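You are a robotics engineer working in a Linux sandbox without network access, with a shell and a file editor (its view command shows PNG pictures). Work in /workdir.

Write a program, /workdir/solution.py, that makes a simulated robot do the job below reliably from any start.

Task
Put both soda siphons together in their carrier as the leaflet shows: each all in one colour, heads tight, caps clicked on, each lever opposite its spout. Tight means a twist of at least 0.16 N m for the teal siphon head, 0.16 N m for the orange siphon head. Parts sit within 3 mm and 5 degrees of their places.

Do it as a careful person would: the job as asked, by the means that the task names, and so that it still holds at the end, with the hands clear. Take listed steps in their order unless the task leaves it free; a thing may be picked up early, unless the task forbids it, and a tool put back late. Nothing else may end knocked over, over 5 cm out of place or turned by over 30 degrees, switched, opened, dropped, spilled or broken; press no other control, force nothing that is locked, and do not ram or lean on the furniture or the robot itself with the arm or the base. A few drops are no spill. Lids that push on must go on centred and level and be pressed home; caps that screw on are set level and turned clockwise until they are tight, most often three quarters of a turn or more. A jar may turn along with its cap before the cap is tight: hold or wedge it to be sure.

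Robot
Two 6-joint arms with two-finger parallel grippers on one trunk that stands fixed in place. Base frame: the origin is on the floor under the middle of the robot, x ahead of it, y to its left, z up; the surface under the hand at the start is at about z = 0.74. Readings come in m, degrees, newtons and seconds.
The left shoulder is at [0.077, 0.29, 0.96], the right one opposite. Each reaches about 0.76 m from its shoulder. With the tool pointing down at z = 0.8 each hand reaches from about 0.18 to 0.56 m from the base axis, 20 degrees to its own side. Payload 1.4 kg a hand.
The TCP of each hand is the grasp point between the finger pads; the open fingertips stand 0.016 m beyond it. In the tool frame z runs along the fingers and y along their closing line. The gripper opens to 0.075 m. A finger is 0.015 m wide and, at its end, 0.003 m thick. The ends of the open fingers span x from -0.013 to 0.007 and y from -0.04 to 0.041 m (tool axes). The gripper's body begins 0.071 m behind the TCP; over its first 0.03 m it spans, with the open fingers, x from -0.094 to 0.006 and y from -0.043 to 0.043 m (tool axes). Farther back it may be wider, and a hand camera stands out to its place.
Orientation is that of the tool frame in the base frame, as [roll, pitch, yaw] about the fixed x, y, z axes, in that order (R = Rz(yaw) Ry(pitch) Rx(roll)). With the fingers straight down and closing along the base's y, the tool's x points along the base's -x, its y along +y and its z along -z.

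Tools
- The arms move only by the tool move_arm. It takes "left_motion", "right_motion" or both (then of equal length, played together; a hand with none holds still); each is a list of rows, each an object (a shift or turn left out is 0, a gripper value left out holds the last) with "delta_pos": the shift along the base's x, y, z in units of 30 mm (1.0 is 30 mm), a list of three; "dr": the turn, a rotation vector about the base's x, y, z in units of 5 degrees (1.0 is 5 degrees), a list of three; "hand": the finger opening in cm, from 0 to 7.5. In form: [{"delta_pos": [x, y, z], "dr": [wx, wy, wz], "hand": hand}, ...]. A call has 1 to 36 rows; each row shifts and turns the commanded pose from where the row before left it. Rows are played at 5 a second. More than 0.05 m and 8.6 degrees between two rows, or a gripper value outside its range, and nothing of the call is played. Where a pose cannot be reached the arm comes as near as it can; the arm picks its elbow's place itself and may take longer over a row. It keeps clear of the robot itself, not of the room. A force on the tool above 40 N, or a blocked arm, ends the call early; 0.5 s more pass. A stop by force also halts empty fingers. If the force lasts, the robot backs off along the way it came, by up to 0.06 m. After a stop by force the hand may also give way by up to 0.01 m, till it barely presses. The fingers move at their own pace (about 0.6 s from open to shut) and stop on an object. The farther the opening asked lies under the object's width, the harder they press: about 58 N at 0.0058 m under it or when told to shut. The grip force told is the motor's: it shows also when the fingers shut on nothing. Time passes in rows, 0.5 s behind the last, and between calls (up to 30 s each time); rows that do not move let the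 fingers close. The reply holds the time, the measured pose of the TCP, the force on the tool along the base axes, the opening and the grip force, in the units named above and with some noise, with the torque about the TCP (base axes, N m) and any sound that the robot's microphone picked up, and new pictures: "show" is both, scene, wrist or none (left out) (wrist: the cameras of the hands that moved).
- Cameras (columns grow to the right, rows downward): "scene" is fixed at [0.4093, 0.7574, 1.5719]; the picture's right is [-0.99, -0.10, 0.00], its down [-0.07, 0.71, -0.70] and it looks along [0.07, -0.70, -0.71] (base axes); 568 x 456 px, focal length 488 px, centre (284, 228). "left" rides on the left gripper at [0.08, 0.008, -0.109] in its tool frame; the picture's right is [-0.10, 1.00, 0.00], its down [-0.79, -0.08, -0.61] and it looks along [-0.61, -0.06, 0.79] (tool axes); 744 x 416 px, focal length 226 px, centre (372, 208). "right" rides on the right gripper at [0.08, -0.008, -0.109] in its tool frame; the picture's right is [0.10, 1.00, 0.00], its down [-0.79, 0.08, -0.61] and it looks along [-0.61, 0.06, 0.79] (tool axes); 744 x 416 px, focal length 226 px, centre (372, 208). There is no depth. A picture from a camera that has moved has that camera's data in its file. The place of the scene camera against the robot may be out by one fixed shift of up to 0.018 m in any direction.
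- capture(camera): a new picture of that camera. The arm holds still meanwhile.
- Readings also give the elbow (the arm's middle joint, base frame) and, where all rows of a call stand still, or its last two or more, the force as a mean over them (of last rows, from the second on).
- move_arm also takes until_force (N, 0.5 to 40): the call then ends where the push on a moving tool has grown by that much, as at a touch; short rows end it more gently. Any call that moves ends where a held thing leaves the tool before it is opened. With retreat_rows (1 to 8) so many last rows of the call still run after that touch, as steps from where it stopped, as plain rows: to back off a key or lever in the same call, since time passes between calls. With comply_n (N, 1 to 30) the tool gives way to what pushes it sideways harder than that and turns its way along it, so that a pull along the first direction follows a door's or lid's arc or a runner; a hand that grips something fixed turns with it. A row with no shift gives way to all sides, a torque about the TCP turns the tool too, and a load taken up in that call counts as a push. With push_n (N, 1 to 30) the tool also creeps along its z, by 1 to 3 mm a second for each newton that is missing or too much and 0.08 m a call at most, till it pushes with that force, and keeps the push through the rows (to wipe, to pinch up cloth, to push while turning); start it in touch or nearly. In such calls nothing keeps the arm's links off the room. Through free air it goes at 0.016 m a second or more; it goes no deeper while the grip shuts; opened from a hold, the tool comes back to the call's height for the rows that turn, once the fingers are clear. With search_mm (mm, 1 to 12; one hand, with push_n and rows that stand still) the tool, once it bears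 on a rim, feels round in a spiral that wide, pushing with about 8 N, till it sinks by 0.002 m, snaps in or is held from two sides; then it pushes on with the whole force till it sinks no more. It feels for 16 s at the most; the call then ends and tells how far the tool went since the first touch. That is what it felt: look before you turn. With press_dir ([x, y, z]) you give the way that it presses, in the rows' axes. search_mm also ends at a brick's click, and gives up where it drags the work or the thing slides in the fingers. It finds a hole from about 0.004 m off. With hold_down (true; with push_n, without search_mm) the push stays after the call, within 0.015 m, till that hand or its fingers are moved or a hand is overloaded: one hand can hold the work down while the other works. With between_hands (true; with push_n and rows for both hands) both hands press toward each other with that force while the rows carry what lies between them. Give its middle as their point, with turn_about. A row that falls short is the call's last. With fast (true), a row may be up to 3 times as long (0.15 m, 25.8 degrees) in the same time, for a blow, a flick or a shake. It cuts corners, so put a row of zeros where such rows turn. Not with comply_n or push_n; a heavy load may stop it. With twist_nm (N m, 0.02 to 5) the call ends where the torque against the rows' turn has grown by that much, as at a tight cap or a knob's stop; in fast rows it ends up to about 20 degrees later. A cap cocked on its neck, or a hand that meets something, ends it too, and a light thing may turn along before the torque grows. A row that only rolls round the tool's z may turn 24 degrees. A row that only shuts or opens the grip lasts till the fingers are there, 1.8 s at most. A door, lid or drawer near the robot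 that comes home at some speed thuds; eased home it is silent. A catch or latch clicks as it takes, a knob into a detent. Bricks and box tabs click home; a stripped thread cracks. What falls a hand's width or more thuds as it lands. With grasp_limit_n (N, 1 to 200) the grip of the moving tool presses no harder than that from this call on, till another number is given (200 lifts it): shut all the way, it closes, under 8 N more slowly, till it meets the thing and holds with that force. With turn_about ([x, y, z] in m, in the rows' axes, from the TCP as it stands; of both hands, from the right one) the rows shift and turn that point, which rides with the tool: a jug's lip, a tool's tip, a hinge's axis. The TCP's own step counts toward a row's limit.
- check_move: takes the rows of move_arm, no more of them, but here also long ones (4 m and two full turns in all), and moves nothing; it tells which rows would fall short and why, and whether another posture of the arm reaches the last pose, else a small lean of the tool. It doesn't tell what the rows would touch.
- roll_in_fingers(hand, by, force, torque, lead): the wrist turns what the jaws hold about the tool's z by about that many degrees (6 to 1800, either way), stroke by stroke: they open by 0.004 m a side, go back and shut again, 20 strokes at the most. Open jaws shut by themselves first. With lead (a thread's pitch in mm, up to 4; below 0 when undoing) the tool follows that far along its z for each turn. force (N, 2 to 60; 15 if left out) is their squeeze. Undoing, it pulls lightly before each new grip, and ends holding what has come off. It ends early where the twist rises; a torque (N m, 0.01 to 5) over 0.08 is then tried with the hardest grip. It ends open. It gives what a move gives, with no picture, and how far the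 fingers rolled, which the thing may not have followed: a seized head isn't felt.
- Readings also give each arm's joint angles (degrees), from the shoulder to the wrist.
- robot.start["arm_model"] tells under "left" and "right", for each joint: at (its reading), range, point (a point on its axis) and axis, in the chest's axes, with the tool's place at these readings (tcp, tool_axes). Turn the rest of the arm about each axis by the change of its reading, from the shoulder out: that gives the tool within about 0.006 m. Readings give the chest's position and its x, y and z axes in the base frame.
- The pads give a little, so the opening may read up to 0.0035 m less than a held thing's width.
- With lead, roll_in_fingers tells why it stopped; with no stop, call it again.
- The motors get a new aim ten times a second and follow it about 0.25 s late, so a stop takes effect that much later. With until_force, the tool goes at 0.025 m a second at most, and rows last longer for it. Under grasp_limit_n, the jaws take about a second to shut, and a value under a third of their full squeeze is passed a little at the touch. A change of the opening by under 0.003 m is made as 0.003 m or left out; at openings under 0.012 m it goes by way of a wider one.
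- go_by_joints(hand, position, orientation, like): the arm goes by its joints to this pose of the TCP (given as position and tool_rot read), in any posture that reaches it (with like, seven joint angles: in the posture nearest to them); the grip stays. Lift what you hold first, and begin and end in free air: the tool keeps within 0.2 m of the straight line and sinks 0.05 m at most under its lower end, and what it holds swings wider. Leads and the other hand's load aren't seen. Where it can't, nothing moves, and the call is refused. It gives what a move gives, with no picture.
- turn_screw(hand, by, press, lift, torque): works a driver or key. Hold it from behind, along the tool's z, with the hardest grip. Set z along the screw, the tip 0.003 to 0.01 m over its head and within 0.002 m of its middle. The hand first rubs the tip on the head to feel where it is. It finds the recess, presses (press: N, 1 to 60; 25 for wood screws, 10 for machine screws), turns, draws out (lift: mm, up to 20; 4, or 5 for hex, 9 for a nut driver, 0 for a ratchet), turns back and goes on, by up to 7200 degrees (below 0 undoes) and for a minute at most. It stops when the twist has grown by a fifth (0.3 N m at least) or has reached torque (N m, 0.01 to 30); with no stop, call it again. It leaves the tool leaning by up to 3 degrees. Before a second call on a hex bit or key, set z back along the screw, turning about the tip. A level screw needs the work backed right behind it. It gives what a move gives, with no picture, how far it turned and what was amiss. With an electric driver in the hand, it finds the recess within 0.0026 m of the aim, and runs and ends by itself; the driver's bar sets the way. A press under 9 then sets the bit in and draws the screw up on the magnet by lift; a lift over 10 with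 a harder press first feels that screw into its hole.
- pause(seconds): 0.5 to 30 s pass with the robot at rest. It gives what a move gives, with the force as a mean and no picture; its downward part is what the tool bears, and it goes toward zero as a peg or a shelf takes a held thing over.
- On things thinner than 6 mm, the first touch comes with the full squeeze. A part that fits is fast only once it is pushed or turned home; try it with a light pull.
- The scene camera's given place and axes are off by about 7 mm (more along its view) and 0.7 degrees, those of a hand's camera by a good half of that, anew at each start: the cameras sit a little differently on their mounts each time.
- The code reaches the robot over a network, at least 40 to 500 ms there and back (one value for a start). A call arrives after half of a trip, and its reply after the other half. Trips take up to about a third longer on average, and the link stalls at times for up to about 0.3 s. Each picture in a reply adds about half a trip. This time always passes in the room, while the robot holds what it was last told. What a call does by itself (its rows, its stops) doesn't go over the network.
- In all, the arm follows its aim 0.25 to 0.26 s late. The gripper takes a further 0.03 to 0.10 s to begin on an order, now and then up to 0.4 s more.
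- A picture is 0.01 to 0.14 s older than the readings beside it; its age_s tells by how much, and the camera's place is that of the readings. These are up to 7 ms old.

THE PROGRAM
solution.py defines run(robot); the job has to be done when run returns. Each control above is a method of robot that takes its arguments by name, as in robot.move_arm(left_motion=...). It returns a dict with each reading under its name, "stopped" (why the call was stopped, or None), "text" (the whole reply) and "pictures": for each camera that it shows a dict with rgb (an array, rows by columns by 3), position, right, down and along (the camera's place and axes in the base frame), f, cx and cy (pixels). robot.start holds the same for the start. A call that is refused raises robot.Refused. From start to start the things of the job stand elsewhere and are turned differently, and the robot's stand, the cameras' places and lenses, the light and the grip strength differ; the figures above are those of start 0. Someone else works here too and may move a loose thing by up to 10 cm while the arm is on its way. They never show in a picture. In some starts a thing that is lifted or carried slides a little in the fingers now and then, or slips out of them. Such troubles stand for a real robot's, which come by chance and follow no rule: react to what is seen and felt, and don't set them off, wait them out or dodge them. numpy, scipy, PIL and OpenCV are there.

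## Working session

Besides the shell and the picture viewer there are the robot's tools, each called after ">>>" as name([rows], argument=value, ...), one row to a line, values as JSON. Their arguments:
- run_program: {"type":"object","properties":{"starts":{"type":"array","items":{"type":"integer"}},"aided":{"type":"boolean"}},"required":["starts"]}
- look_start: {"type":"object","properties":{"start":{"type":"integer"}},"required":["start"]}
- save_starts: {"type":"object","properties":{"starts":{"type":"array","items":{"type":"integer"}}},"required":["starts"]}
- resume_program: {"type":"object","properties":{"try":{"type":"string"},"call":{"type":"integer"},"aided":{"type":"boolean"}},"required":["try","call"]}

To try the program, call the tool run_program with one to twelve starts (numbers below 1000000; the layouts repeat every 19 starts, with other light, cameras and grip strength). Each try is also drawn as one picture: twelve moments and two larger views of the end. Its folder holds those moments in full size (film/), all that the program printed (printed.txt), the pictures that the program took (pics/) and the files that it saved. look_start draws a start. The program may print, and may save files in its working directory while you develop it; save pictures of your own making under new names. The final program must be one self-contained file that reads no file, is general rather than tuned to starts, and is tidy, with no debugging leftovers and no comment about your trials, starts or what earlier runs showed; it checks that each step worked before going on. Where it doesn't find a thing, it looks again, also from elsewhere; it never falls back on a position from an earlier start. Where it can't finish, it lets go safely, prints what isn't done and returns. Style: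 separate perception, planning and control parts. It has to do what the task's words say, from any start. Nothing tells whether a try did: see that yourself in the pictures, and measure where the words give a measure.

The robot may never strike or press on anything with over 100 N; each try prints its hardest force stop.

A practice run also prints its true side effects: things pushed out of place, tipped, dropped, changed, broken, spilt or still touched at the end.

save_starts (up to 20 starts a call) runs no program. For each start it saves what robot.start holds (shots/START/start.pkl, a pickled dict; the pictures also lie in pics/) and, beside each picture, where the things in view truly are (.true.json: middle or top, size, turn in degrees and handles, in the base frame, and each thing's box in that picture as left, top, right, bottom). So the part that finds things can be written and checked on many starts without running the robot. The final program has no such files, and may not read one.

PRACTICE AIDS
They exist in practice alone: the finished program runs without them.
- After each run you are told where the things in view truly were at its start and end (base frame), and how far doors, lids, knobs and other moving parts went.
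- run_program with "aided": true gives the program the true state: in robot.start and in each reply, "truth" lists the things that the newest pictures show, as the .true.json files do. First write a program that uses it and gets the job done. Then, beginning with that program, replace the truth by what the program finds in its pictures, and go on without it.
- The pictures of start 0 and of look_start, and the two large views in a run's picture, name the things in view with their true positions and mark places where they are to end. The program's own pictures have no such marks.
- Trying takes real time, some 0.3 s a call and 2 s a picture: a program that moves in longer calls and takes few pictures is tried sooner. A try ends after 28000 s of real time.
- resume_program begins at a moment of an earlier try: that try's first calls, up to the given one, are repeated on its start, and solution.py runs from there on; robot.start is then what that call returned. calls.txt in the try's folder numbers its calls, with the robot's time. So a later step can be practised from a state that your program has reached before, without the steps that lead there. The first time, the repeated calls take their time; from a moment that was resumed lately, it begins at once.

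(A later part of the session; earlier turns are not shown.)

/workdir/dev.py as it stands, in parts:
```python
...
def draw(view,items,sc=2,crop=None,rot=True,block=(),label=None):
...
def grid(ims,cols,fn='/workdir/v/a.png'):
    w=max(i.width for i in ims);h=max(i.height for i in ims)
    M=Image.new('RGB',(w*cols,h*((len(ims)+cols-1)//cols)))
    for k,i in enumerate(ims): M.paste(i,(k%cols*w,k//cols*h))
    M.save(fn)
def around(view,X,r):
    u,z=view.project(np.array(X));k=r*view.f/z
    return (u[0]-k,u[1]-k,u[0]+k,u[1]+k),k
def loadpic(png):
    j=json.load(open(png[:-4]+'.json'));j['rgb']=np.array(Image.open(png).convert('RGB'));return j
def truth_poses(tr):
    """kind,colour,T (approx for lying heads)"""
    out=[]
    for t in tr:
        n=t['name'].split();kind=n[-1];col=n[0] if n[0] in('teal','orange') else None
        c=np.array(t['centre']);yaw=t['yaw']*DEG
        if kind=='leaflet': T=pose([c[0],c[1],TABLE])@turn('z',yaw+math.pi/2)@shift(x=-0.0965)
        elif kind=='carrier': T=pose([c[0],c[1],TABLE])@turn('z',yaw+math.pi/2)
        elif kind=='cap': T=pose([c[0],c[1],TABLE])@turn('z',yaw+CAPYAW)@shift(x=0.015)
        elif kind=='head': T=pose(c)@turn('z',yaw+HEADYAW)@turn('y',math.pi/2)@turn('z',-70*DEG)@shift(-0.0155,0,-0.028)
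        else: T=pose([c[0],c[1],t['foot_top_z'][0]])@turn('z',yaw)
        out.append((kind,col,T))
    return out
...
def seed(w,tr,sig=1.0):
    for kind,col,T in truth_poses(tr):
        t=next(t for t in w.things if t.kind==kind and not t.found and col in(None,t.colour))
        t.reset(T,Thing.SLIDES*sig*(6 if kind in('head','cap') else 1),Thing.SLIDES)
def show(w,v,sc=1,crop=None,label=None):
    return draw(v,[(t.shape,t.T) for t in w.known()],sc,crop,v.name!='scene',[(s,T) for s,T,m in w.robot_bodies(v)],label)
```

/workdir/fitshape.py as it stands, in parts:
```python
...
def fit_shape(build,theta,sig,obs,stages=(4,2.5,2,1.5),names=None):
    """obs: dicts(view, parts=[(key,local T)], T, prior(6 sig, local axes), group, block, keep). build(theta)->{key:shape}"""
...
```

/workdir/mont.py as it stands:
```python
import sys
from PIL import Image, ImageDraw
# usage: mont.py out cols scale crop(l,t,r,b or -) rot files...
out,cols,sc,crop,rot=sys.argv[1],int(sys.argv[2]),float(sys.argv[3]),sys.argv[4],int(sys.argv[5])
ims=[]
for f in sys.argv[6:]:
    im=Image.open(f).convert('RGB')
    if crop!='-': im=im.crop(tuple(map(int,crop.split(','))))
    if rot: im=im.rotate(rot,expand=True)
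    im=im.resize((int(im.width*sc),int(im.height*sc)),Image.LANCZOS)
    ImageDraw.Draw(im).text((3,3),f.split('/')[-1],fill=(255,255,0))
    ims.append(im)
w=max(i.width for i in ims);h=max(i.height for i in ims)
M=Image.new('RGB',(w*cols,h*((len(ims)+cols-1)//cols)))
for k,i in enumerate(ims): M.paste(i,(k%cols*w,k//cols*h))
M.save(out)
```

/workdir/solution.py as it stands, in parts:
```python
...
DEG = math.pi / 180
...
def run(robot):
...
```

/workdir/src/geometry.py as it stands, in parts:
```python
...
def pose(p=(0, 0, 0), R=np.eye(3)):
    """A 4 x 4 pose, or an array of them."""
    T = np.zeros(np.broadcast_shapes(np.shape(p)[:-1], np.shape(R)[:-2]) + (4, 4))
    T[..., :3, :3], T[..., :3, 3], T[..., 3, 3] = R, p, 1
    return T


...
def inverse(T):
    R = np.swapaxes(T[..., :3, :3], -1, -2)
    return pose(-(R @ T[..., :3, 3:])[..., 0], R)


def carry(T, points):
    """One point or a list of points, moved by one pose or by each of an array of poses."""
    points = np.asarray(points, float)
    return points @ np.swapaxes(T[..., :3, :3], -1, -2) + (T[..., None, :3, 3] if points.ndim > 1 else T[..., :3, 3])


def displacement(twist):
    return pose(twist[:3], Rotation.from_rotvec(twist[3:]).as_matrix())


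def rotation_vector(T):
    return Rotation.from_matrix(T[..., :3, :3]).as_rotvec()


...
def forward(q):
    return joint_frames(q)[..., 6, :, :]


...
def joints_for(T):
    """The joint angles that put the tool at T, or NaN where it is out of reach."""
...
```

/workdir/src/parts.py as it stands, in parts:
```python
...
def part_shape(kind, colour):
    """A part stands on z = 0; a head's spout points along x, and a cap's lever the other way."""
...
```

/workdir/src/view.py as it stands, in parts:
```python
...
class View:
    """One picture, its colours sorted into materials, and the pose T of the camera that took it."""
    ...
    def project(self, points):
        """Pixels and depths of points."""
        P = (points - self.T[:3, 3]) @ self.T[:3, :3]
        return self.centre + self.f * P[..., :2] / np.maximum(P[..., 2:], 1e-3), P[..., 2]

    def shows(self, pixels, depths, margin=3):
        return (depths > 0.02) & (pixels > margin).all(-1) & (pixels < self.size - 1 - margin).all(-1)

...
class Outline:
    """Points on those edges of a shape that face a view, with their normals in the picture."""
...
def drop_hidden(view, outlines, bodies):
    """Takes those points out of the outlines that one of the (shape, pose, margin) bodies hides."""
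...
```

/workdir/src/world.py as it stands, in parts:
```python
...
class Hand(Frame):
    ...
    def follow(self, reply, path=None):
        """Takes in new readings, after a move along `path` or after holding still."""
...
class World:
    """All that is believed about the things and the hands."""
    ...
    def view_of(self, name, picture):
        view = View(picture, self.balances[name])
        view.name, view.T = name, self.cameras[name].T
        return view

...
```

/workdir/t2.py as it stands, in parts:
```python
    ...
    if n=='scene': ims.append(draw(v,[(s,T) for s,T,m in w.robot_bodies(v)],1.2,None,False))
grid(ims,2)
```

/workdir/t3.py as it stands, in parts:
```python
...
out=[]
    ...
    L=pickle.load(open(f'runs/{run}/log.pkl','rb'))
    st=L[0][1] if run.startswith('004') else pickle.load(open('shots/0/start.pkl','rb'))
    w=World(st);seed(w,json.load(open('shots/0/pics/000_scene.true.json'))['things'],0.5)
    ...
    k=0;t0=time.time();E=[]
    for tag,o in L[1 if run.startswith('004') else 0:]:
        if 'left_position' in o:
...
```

```bash
cd /workdir && cat >> dev.py <<'E'
def toolT(o,s): return pose(o[s+'_position'],Rotation.from_euler('xyz',o[s+'_tool_rot'],degrees=True).as_matrix())
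def start_of(run):
    s0=pickle.load(open('/workdir/shots/0/start.pkl','rb'));st={'pictures':{n:loadpic(f'/workdir/runs/{run}/pics/000_{n}.png') for n in('scene','left','right')}}
    for s in('left','right'):
        T=View(st['pictures'][s]).T@inverse(View(s0['pictures'][s]).T)@toolT(s0,s)
        st[s+'_position']=T[:3,3];st[s+'_tool_rot']=Rotation.from_matrix(T[:3,:3]).as_euler('xyz',degrees=True);st[s+'_finger_gap']=0.0752
    return st
E
python3 - <<'E'
s=open('/workdir/t3.py').read()
s=s.replace("st=L[0][1] if run.startswith('004') else pickle.load(open('shots/0/start.pkl','rb'))","st=start_of(run)").replace("L[1 if run.startswith('004') else 0:]","L")
s=s.replace("            out.append(","            if E[-1][2]<0.6 and len(ims)<6 and f: ims.append(show(w,v,1,label=(run,k)))\n            out.append(").replace("out=[]","out=[];ims=[]")+"grid(ims,2)\n"
open('/workdir/t3.py','w').write(s)
E
python3 t3.py
```

```text
002_start0 0.05909682810306549
[[ 2.3  0.3  0.   0.   7.4  2.7  1.   4.7  6.2 17.   0.7  5.6  0.   2.4  0.3  2.4]
 [ 0.5  0.   0.   0.   0.2  0.1  0.   0.2  0.6  0.9  0.   0.4  0.   0.3  0.   0.3]
 [ 0.9  0.9  0.   0.   0.1  0.7  0.   0.9  0.9  0.9  0.   1.   0.   0.1  0.9  0.8]]
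004_start0 0.07524441047148271
[[ 2.8  2.7  1.1  3.4  1.1  1.6  0.7  0.4  1.9  0.4  1.3  1.2  1.2  0.7  0.2  0.8  1.3  0.5  0.5  0.8  0.9  0.9 12.7  6.7  2.1  4.3  0.4  1.5  1.2  0.3  1.1  0.9  0.9
   0.6  0.8  0.6  0.8  0.9  0.5  0.3  0.3  0.5  0.8  0.6]
 [ 0.9  0.7  0.2  0.4  0.1  0.3  0.1  0.3  0.3  0.2  0.2  0.1  0.1  0.3  0.2  0.1  0.2  0.1  0.1  0.2  0.2  0.1  1.4  0.6  0.2  0.4  0.1  0.1  0.3  0.2  0.1  0.1  0.2
   0.1  0.2  0.1  0.1  0.1  0.2  0.1  0.1  0.1  0.   0.1]
 [ 0.9  0.9  0.9  0.9  0.9  0.8  0.9  0.8  0.9  0.9  0.9  0.9  0.9  0.9  0.9  0.9  0.9  0.9  0.9  0.9  0.9  0.8  0.6  0.8  0.8  0.8  0.9  0.9  0.9  0.9  0.9  0.9  0.8
   0.8  0.9  0.9  0.8  0.9  0.9  0.9  0.9  0.9  0.9  0.9]]
004_start19 0.07861326499418779
[[ 3.1  2.6  0.6  3.2  0.5  1.   1.2  0.3  1.7  0.8  0.9  1.3  0.9  0.6  1.3  0.5  1.   0.2  0.6  0.9  0.8  0.8 12.   4.2  1.4  1.5  0.9  0.7  0.8  0.6  0.8  0.6  1.
   0.9  0.5  0.5  0.4  1.1  0.4  0.3  0.3  0.5  0.7  0.7]
 [ 1.3  0.1  0.3  0.5  0.2  0.3  0.1  0.2  0.2  0.1  0.2  0.2  0.1  0.3  0.2  0.1  0.2  0.1  0.2  0.2  0.1  0.1  0.7  0.5  0.1  0.1  0.1  0.1  0.3  0.1  0.1  0.1  0.2
   0.2  0.1  0.2  0.1  0.1  0.2  0.2  0.1  0.1  0.1  0.2]
 [ 1.   0.9  1.   0.9  0.9  0.9  1.   0.9  0.9  0.9  1.   0.9  0.9  0.9  0.9  0.9  0.9  1.   0.9  0.9  1.   0.9  0.9  0.8  0.9  0.8  0.9  0.8  0.9  0.9  0.9  0.9  0.8
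   0.9  0.9  0.9  0.9  0.9  0.9  0.9  0.9  0.9  0.8  0.9]]
```

View /workdir/v/a.png

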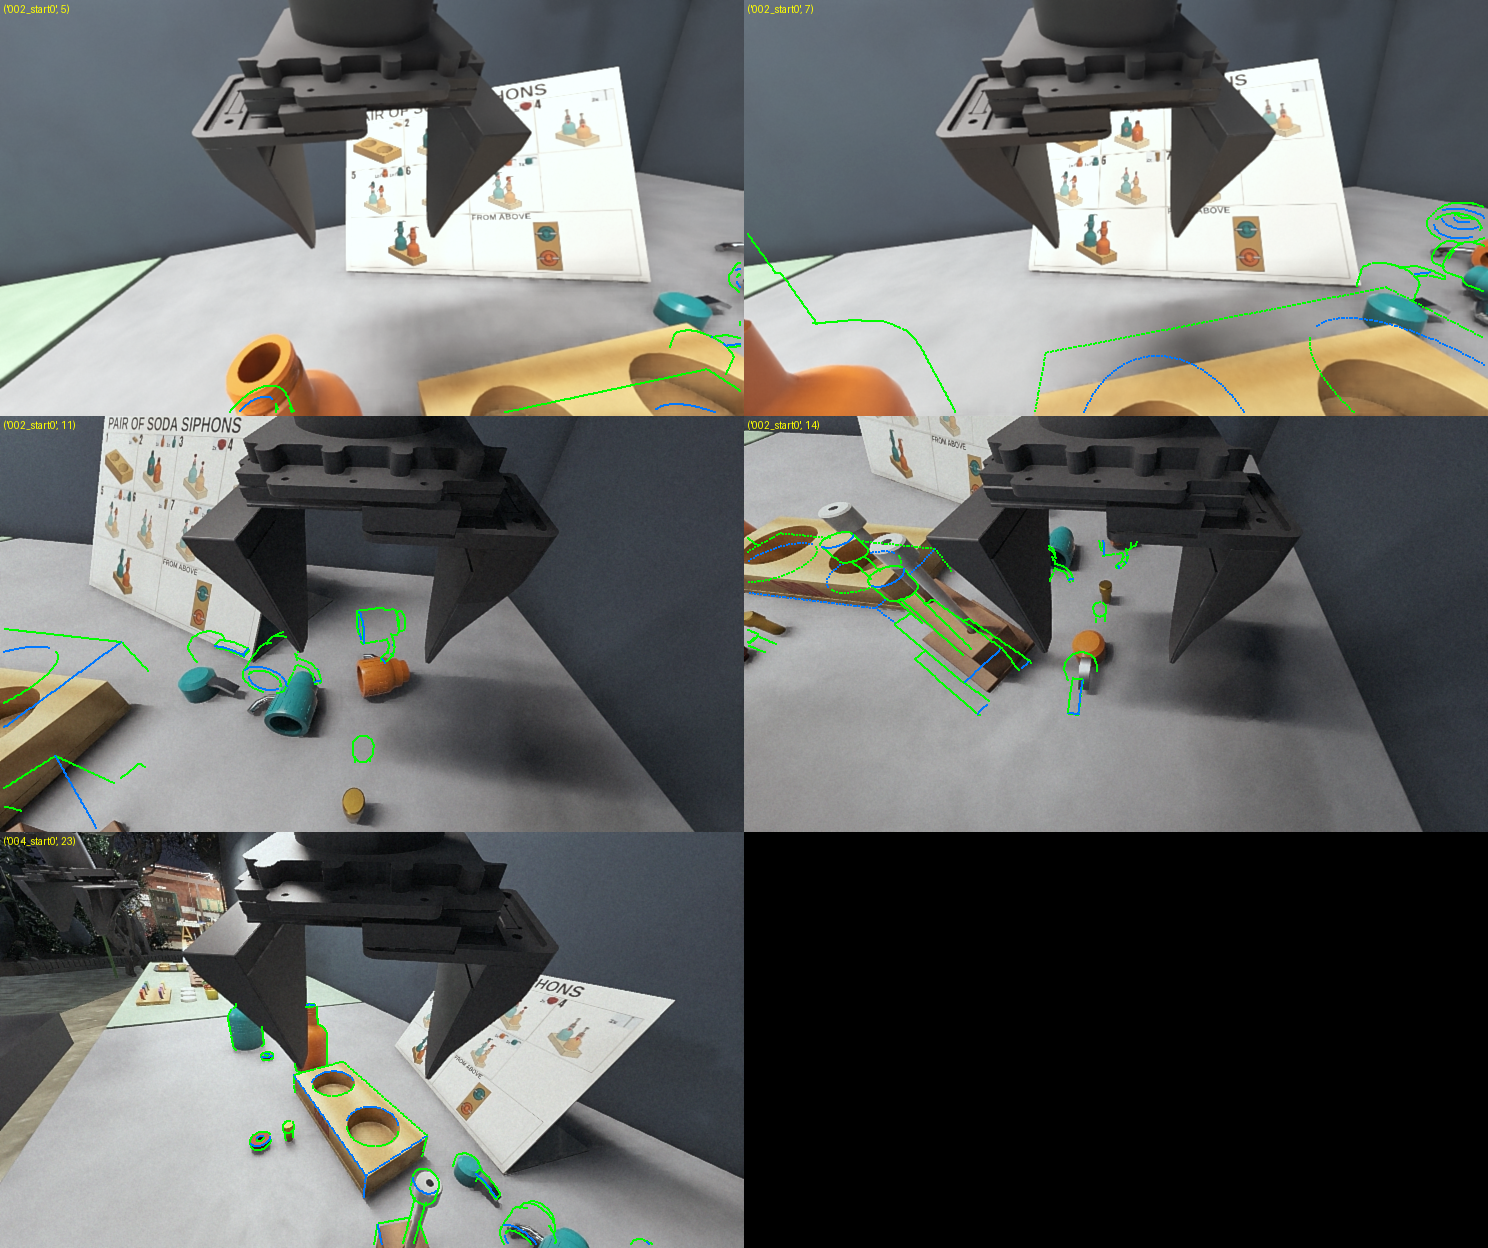

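```bash
cd /workdir && python3 - <<'E'
exec(open('/workdir/dev.py').read())
L=pickle.load(open('runs/002_start0/log.pkl','rb'))
for tag,o in L:
    if 'left_position' in o:
        for s in o['pictures']:
            if s=='scene':continue
            T=inverse(pose(FEET[s]))@toolT(o,s)
            print(s,joints_for(T)/DEG,o[s+'_joint angles'],o['pictures'][s]['age_s'])
E
```

```text
left [-25.52  23.12  75.56  50.48  12.95  21.79] [25.5, 23.1, 0.0, 75.5, 50.6, 103.0, 21.9] 0.024
left [-17.3   59.21  20.51  61.37  11.83  14.6 ] [17.3, 59.1, 0.0, 20.8, 61.2, 101.8, 14.6] 0.047
left [-16.67  60.95  19.89  63.96  10.78  13.64] [16.7, 61.2, 0.0, 19.5, 64.1, 100.7, 13.6] 0.025
left [-16.73  61.77  17.66  64.88  10.52  13.6 ] [16.7, 61.2, 0.0, 18.8, 64.3, 100.5, 13.6] 0.045
left [-23.37  64.25  35.34  47.39  12.    19.02] [23.4, 64.1, 0.0, 35.7, 47.2, 102.0, 19.0] 0.035
left [-31.62  57.58  56.89  67.06  -0.    31.71] [31.6, 57.5, 0.0, 57.0, 67.0, 90.0, 31.7] 0.036
left [-35.48  52.36  79.54  51.62  -0.38  34.92] [35.5, 52.3, 0.0, 79.6, 51.6, 89.6, 35.0] 0.057
right [-8.66 28.12 63.82 78.33  1.28  9.72] [-8.6, 28.1, 0.0, 63.8, 78.4, 88.8, -9.7] 0.02
right [-4.69 71.66 17.56 80.14  1.26  4.02] [-4.7, 71.6, 0.0, 17.6, 80.1, 88.8, -4.0] 0.022
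right [ 3.57 69.83 31.65 59.03 -0.53 -2.61] [3.5, 69.9, 0.0, 31.4, 59.2, 90.5, 2.6] 0.02
right [-1.97 77.86 16.36 60.18 -0.49 -0.39] [-2.0, 77.6, 0.0, 16.9, 59.9, 90.5, 0.4] 0.032
right [-9.72 42.48 71.65 69.3   0.39 10.31] [-9.7, 42.6, 0.0, 71.5, 69.4, 89.6, -10.3] 0.047
right [-7.16 41.09 91.17 49.81  0.3   8.56] [-7.2, 41.1, 0.0, 91.1, 49.9, 89.7, -8.5] 0.026
```

```bash
cd /workdir && cat > t4.py <<'E'
exec(open('/workdir/dev.py').read())
run='002_start0';L=pickle.load(open(f'runs/{run}/log.pkl','rb'));st=start_of(run)
w=World(st);seed(w,json.load(open('shots/0/pics/000_scene.true.json'))['things'],0.5)
big=[w.carrier,w.stand,*w.bottles]
for n in('scene','left','right'):
    v=w.view_of(n,st['pictures'][n])
    if n!='scene': w.fit(v,w.hands[n].fingers)
    w.aim(v,big)
for tag,o in L:
    if 'left_position' in o:
        for h in w.hands.values(): h.follow(o)
    for n,p in o.get('pictures',{}).items():
        if n=='scene':continue
        v=w.view_of(n,p);told=View(p).T;h=w.hands[n]
        print(n,(v.T[:3,3]-told[:3,3])*1000,rotation_vector(v.T@inverse(told))/DEG,'told vs read',(told[:3,3]-(pose(FEET[n])@forward(h.reading)@h.camera.local)[:3,3])*1000,o.get(n+'_wrist_force'),o.get('stopped'))
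        f=w.fit(v,big+w.seals+w.pins+w.tubes)
E
python3 t4.py
```

```text
left [1.56 1.9  3.59] [ 3.66  1.02 -1.46] told vs read [-0.01 -0.29  0.64] [-5.5, 3.0, -3.7] None
left [-0.58 -0.44  4.62] [ 3.81  1.81 -1.3 ] told vs read [0.01 0.23 0.09] [-4.6, 1.2, -1.2] None
left [ 4.22 -2.24  2.22] [ 3.37  0.61 -1.1 ] told vs read [-4.79  2.03  2.49] None None
left [-0.27 -0.42  5.07] [ 3.76  1.82 -1.38] told vs read [0.29 0.16 0.19] [-5.8, 0.9, -1.1] None
left [-5.    3.    0.02] [ 3.86  1.82 -1.3 ] told vs read [-0.16 -0.01  0.43] [-4.6, 0.8, -0.2] None
left [-2.03  5.47  1.83] [ 3.95  1.59 -1.31] told vs read [ 0.13  0.08 -0.16] [1.5, -0.8, 1.8] None
left [6.84 3.94 0.77] [ 3.03  0.6  -2.53] told vs read [-0.2   0.18 -0.01] [-0.7, 0.3, 1.2] None
left [12.33  3.48  0.83] [ 3.21  0.59 -2.68] told vs read [ 0.12 -0.19  0.11] [5.7, -4.3, -3.3] None
right [ -4.2  -15.52  10.11] [-2.49 -1.65  0.61] told vs read [ 0.33 -0.    0.28] [-6.4, 1.8, -3.2] None
right [-1.75 -2.15 -5.49] [-1.8  -1.96  1.11] told vs read [ 0.35  0.27 -0.06] [-2.7, -0.6, 0.0] None
right [-2.9   0.2  -5.15] [-1.6  -2.08  0.89] told vs read [ 0.21 -0.15 -0.31] [-3.0, 0.1, 0.0] None
right [-1.43  0.03  0.14] [-1.64 -2.09  0.68] told vs read [ 0.02 -0.09 -0.6 ] [-3.1, -0.1, 2.5] None
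right [-1.81 -3.12 -4.14] [-1.88 -2.01  1.48] told vs read [ 0.37 -0.1   0.3 ] [3.6, 0.0, -0.8] None
right [ 0.82 -4.64 -3.65] [-1.74 -2.05  1.63] told vs read [0.48 0.02 0.21] [3.1, -1.0, 0.4] None
```

```bash
cd /workdir && cat runs/002_start0/calls.txt | cut -c1-150; python3 - <<'E'
exec(open('/workdir/dev.py').read())
L=pickle.load(open('runs/002_start0/log.pkl','rb'))
for f in sorted(glob.glob('runs/002_start0/pics/01[3-9]_right.png')):
    v=View(loadpic(f));print(f[-13:],v.T[:3,3],v.size-1-v.project(np.array([.545,-.345,.772]))[0],v.f,loadpic(f)['age_s'])
for tag,o in L:
    if 'right' in o['pictures']: print(o['pictures']['right']['position'],o['clock'],o['right_position'])
E
```

```text
1 1.8 s move_arm
2 3.2 s move_arm
3 3.4 s capture
4 4.3 s move_arm
5 5.1 s move_arm
6 6.7 s move_arm
7 8.9 s move_arm
8 10.5 s move_arm
9 11.6 s move_arm
10 14.0 s move_arm
11 15.8 s move_arm
12 17.7 s move_arm
13 19.0 s move_arm
14 20.0 s move_arm
15 22.0 s move_arm
16 23.3 s move_arm
013_right.png [ 0.35 -0.37  1.09] [364.45 271.56] 226.3 0.02
014_right.png [ 0.48 -0.35  0.95] [370.86 326.89] 226.3 0.022
015_right.png [ 0.51 -0.28  0.9 ] [540.5  422.77] 226.3 0.02
016_right.png [ 0.53 -0.32  0.89] [428.86 557.05] 226.3 0.032
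018_right.png [ 0.37 -0.38  0.99] [359.74 186.44] 226.3 0.047
019_right.png [ 0.35 -0.36  0.91] [380.42 128.19] 226.3 0.026
[ 0.35 -0.37  1.09] 15.8 [0.4442, -0.3623, 1.0002]
[ 0.48 -0.35  0.95] 17.7 [0.5743, -0.3416, 0.8621]
[ 0.51 -0.28  0.9 ] 19.0 [0.6175, -0.2647, 0.8199]
[ 0.53 -0.32  0.89] 20.0 [0.6506, -0.3214, 0.8216]
[ 0.37 -0.38  0.99] 22.0 [0.4421, -0.3723, 0.872]
[ 0.35 -0.36  0.91] 23.3 [0.4195, -0.3509, 0.8]
```

```bash
cd /workdir && cut -c1-200 runs/002_start0/printed.txt | tail -22; python3 - <<'E'
exec(open('/workdir/dev.py').read())
L=pickle.load(open('runs/002_start0/log.pkl','rb'))
for tag,o in L:
    if 'right' in o['pictures']:
        p=o['pictures']['right'];print(o['right_tool_rot'],np.degrees(np.arcsin(p['along'][2])),[ (f[-13:-10],int(abs(np.array(Image.open(f).convert('RGB')).astype(int)-p['rgb']).mean())) for f in sorted(glob.glob('runs/002_start0/pics/01[3-9]_right.png'))])
E
```

```text
right_joint angles: [-32.3, 6.0, 0.0, 95.3, 78.8, 90.3, -31.6]
right_elbow: [0.0999, -0.3251, 1.2231]
left joints allow a turn about the tool's z of: [140.0, -100.0]
chest position: [-0.0001, -0.0, 0.9602]
chest axes: [[1.0, 0.0, 0.0], [0.0, 1.0, 0.0], [0.0, 0.0, 1.0]]
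dict_keys(['stopped', 'text', 'clock', 'left_position', 'left_tool_rot', 'left_wrist_force', 'left_wrist_torque', 'left_finger_gap', 'left_finger_force', 'left_joint angles', 'left_elbow', 'right_posi
go left [0.62 0.15 0.97] err [14.2 -4.5 15.2] [-0.2 -5.4  1.4] None [17.3, 59.1, 0.0, 20.8, 61.2, 101.8, 14.6] [-4.6, 1.2, -1.2]
taken
dict_keys(['stopped', 'text', 'taken', 'truth', 'pictures'])
go left [0.66 0.17 0.93] err [-32.5 -18.1  36.2] [ 0.7 -1.6  0.6] None [16.7, 61.2, 0.0, 19.5, 64.1, 100.7, 13.6] [-5.8, 0.9, -1.1]
go left [0.66 0.02 0.93] err [-31.7 130.3  39.4] [ 0.4 -2.   0.4] None [16.7, 61.2, 0.0, 18.8, 64.3, 100.5, 13.6] [-4.6, 0.8, -0.2]
go left [0.62 0.08 0.86] err [ 3.6 -1.2  9.5] [-0.7  0.1 -1. ] None [23.4, 64.1, 0.0, 35.7, 47.2, 102.0, 19.0] [1.5, -0.8, 1.8]
go left [0.45 0.08 1.  ] err [ 12.5   0.5 -31.8] [ 1.3 -1.3 -0.1] None [28.4, 48.6, 0.0, 37.1, 85.0, 96.4, 27.7] [-0.9, 2.4, -2.9]
go left [0.44 0.04 0.8 ] err [-11.6   6.   15.5] [0.8 1.3 0.1] None [31.6, 57.5, 0.0, 57.0, 67.0, 90.0, 31.7] [-0.7, 0.3, 1.2]
go left [0.38 0.04 0.78] err [ -8.9   6.  -15.2] [ 1.7  3.1 -0.5] None [35.5, 52.3, 0.0, 79.6, 51.6, 89.6, 35.0] [5.7, -4.3, -3.3]
go left [0.3 0.2 1. ] err [13.1 -8.5  1.6] [-1.9 -3.1  1.3] None [19.5, 6.4, 0.0, 92.5, 77.5, 89.3, 20.9] [-1.7, 0.0, -2.1]
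go right [ 0.45 -0.36  1.  ] err [-5.8 -2.3  0.2] [-0.4  0.2  1.1] None [-8.6, 28.1, 0.0, 63.8, 78.4, 88.8, -9.7] [-6.4, 1.8, -3.2]
go right [ 0.58 -0.34  0.85] err [-5.7 -1.6 12.1] [ 0.5 -0.7 -0.5] None [-4.7, 71.6, 0.0, 17.6, 80.1, 88.8, -4.0] [-2.7, -0.6, 0.0]
go right [ 0.62 -0.27  0.81] err [-2.5  5.3  9.9] [0.4 0.5 0.9] None [3.5, 69.9, 0.0, 31.4, 59.2, 90.5, 2.6] [-3.0, 0.1, 0.0]
go right [ 0.66 -0.35  0.81] err [-9.4 28.6 11.6] [-0.3 -0.6 -2.5] None [-2.0, 77.6, 0.0, 16.9, 59.9, 90.5, 0.4] [-3.1, -0.1, 2.5]
go right [ 0.45 -0.38  0.9 ] err [ -7.9   7.7 -28. ] [1.  3.3 0.6] None [-9.7, 42.6, 0.0, 71.5, 69.4, 89.6, -10.3] [3.6, 0.0, -0.8]
go right [ 0.43 -0.35  0.79] err [-10.5  -0.9  10. ] [0.6 2.  1.4] None [-7.2, 41.1, 0.0, 91.1, 49.9, 89.7, -8.5] [3.1, -1.0, 0.4]
[-179.6, 9.8, -178.8] -42.555184211119396 [('013', 0), ('014', 30), ('015', 36), ('016', 37), ('018', 37), ('019', 36)]
[179.5, 10.7, 179.4] -41.620980810837445 [('013', 30), ('014', 0), ('015', 25), ('016', 30), ('018', 30), ('019', 34)]
[179.6, 19.5, -179.2] -32.901743556179184 [('013', 36), ('014', 25), ('015', 0), ('016', 33), ('018', 38), ('019', 36)]
[-179.7, 25.6, 177.6] -26.859228856838115 [('013', 37), ('014', 30), ('015', 33), ('016', 0), ('018', 39), ('019', 39)]
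[179.0, -3.3, -179.4] -55.51758611069581 [('013', 37), ('014', 30), ('015', 38), ('016', 39), ('018', 0), ('019', 21)]
[179.4, -2.0, -178.6] -54.18395727487192 [('013', 36), ('014', 34), ('015', 36), ('016', 39), ('018', 21), ('019', 0)]
```

```bash
cd /workdir && python3 mont.py v/a.png 3 0.6 - 180 runs/002_start0/pics/00[2-6]_left.png; for f in runs/002_start0/pics/00[2-6]_left.json; do cat $f; echo; done
```

```text
{"position": [0.5019, 0.15, 1.0162], "right": [0.0488, 0.997, 0.0599], "down": [0.2055, -0.0688, 0.9762], "along": [0.9774, -0.0353, -0.2081], "f": 226.3, "cx": 372.0, "cy": 208.0, "age_s": 0.047}
{"position": [0.4971, 0.1518, 1.0186], "right": [0.0542, 0.9964, 0.0663], "down": [0.2255, -0.0769, 0.9712], "along": [0.9727, -0.0377, -0.2289], "f": 226.3, "cx": 372.0, "cy": 208.0, "age_s": 0.038}
{"position": [0.4979, 0.1575, 1.0061], "right": [0.0677, 0.9952, 0.0709], "down": [0.2684, -0.0866, 0.9594], "along": [0.961, -0.0459, -0.2729], "f": 226.3, "cx": 372.0, "cy": 208.0, "age_s": 0.025}
{"position": [0.498, 0.1565, 1.0086], "right": [0.0707, 0.9953, 0.0669], "down": [0.2613, -0.0833, 0.9616], "along": [0.9626, -0.0506, -0.266], "f": 226.3, "cx": 372.0, "cy": 208.0, "age_s": 0.045}
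{"position": [0.4953, 0.0891, 0.9127], "right": [0.0975, 0.9942, 0.0437], "down": [0.2941, -0.0708, 0.9531], "along": [0.9508, -0.08, -0.2993], "f": 226.3, "cx": 372.0, "cy": 208.0, "age_s": 0.035}
```

View /workdir/v/a.png

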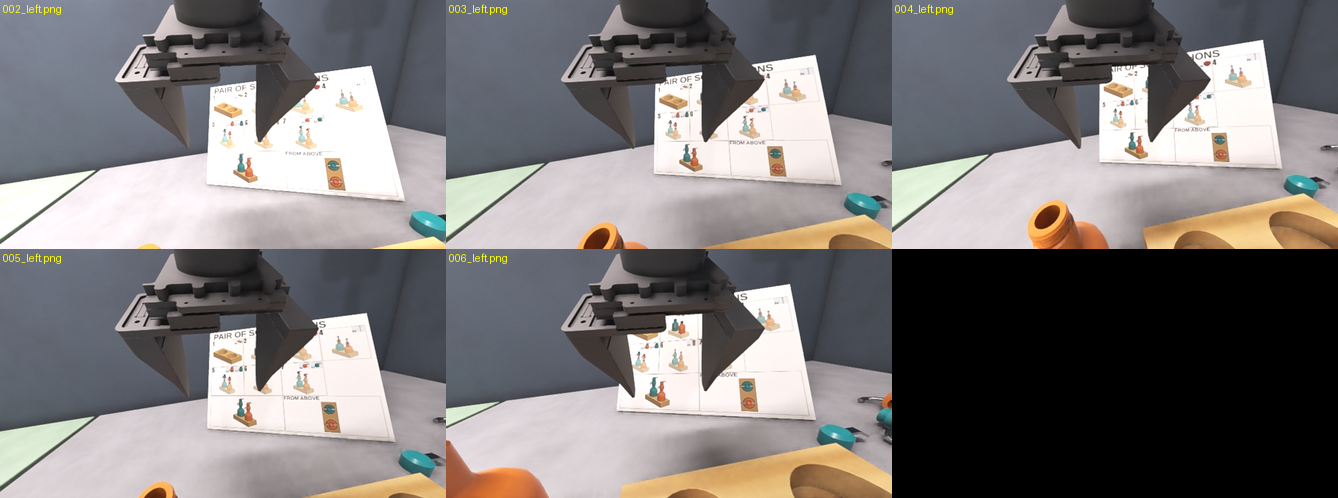

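```bash
cd /workdir && sed -i "s/turn('z',-70\*DEG)/turn('z',70*DEG)/" dev.py && sed -i 's/^            out.append(/            if E[-1][2]>0.75 or (run,k)==("002_start0",13): out.append(/' t3.py && python3 t3.py >/dev/null && cat > t5.py <<'E'
exec(open('/workdir/fitshape.py').read())
V=pickle.load(open('views0.pkl','rb'))
TP=truth_poses(json.load(open('shots/0/pics/000_scene.true.json'))['things'])
S0={(k,c):part_shape(k,c or {'carrier':'wood','stand':'brown','seal':'red','pin':'brass','tube':'white'}[k]) for k,c,T in TP}
views=[]
for run,n,p,T,bal,F in V:
    if n=='scene':continue
    v=View(p,bal);v.T=T;views.append((run,v,[(FINGERS[1],F[0],0.002),(FINGERS[-1],F[1],0.002),(PALM,F[2],0.003)]))
def gather(kind):
    obs=[]
    for run,v,bl in views:
        for k,c,T in TP:
            if k!=kind:continue
            u,z=v.project(T[:3,3])
            if v.shows(u,z,15) and z<0.3:
                o=Outline(v,S0[k,c],T);n0=len(o);B=bl+[(S0[a,b],U,0.001) for a,b,U in TP if U is not T];drop_hidden(v,[o],B)
                if len(o)>0.5*n0: obs.append(dict(view=v,T=T,parts=[(c,np.eye(4))],prior=[3e-3]*3+[4*DEG]*3,group=(c,run,len(obs)),block=B,z=z))
    return obs
if sys.argv[1]=='head':
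    obs=gather('head');print(len(obs))
    def build(t):
        global SPOUT
        PROFILES['head']=[(t[0],0),(t[1],0),(t[1],t[2]),(t[3],t[4]),(t[3],t[5]),(t[6],t[5]),(t[6],56),(6.5,56),(6.5,37),(t[0],37)]
        SPOUT=[(17,0,t[7]),(t[8],0,t[7]),(t[9],0,t[10]),(t[11],0,t[12])]
        return {c:part_shape('head',c) for c in('teal','orange')}
    th,G=fit_shape(build,[15.5,21,31,17,36,46,13,33,33,43,27,49,16],[1,.3,3,2,3,3,2,3,3,3,3,2,3],obs,(10,6,4,3,2.5,2,2,1.5))
else:
    obs=gather('cap');print(len(obs))
    def build(t):
        global LEVER
        PROFILES['cap']=[(13.5,0),(t[0],0),(t[0],t[1]),(t[2],t[3]),(0,t[3]),(0,20),(13.5,20)]
        LEVER=[(-13,t[4]),(t[5],t[6]),(t[7],t[8])]
        return {c:part_shape('cap',c) for c in('teal','orange')}
    for o in obs:o['prior']=[3e-3,3e-3,.5e-3,.2*DEG,.2*DEG,4*DEG]
    th,G=fit_shape(build,[17,22,13,27.5,22,-30,22,-47,15],[.3,3,2,.5,3,4,3,1,4],obs,(10,6,4,3,2.5,2,2,1.5))
S=build(th);obs.sort(key=lambda o:o['z']);ims=[]
print(np.median(list(G.values()),0)*np.r_[[1000]*3,[1/DEG]*3])
for o in obs[:12]:
    T=o['T']@displacement(G[o['group']]);s=S[o['parts'][0][0]];c,k=around(o['view'],carry(T,s.middle),0.055)
    ims.append(draw(o['view'],[(s,T)],200/k,c))
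grid(ims,4,f'v/{sys.argv[1]}.png')
E
python3 t5.py head; python3 t5.py cap
```

```text
16
reach 10 res 0.835 [15.5 21.  31.  17.  36.  46.  13.  33.  33.  43.  27.  49.  16. ]
reach 6 res 0.507 [11.87 19.85 30.69 15.26 39.64 49.34 12.48 32.8  32.8  42.8  26.8  48.91 15.8 ]
reach 4 res 0.56 [14.32 20.51 29.88 15.86 40.19 49.88 12.12 32.98 31.71 41.59 27.31 48.82 15.26]
reach 3 res 0.322 [15.22 20.6  29.43 15.92 40.19 50.36 11.92 32.91 31.35 41.23 27.5  48.84 15.52]
reach 2.5 res 0.276 [15.33 20.68 29.05 16.05 40.77 50.35 11.92 32.82 30.81 41.97 26.85 48.87 15.3 ]
reach 2 res 0.237 [15.36 20.69 28.97 16.11 41.17 50.25 11.85 32.9  30.39 42.43 26.42 48.85 15.36]
reach 2 res 0.237 [15.35 20.67 29.05 16.21 40.86 50.25 11.9  32.74 30.08 42.7  26.96 48.64 15.28]
reach 1.5 res 0.199 [15.36 20.67 29.29 16.36 40.56 50.25 11.97 32.92 29.5  42.62 27.21 48.61 15.69]
sd [0.06 0.06 0.3  0.11 0.47 0.19 0.14 0.25 0.42 0.45 0.42 0.24 0.27]
[-1.13 -0.59  0.27 -0.58 -0.72  0.79]
12
reach 10 res 0.296 [ 17.   22.   13.   27.5  22.  -30.   22.  -47.   15. ]
reach 6 res 0.193 [ 16.18  22.33  12.46  26.81  22.07 -29.88  22.07 -46.99  15.12]
reach 4 res 0.203 [ 16.66  22.33  12.2   27.11  19.91 -30.77  20.76 -45.85  13.02]
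reach 3 res 0.206 [ 16.68  22.19  11.91  27.21  19.95 -30.84  20.83 -45.91  12.49]
reach 2.5 res 0.163 [ 16.69  22.15  11.9   27.16  20.05 -30.25  21.13 -45.98  12.15]
reach 2 res 0.151 [ 16.71  22.14  11.84  27.21  20.13 -30.32  21.13 -45.9   12.11]
reach 2 res 0.154 [ 16.73  21.88  11.79  27.01  20.13 -30.69  21.47 -45.87  13.37]
reach 1.5 res 0.15 [ 16.75  21.81  11.76  26.99  20.22 -30.68  21.55 -45.82  13.59]
sd [0.05 0.24 0.25 0.27 0.33 0.41 0.36 0.2  0.48]
[-0.27 -0.66 -0.02  0.01  0.01 -0.64]
```

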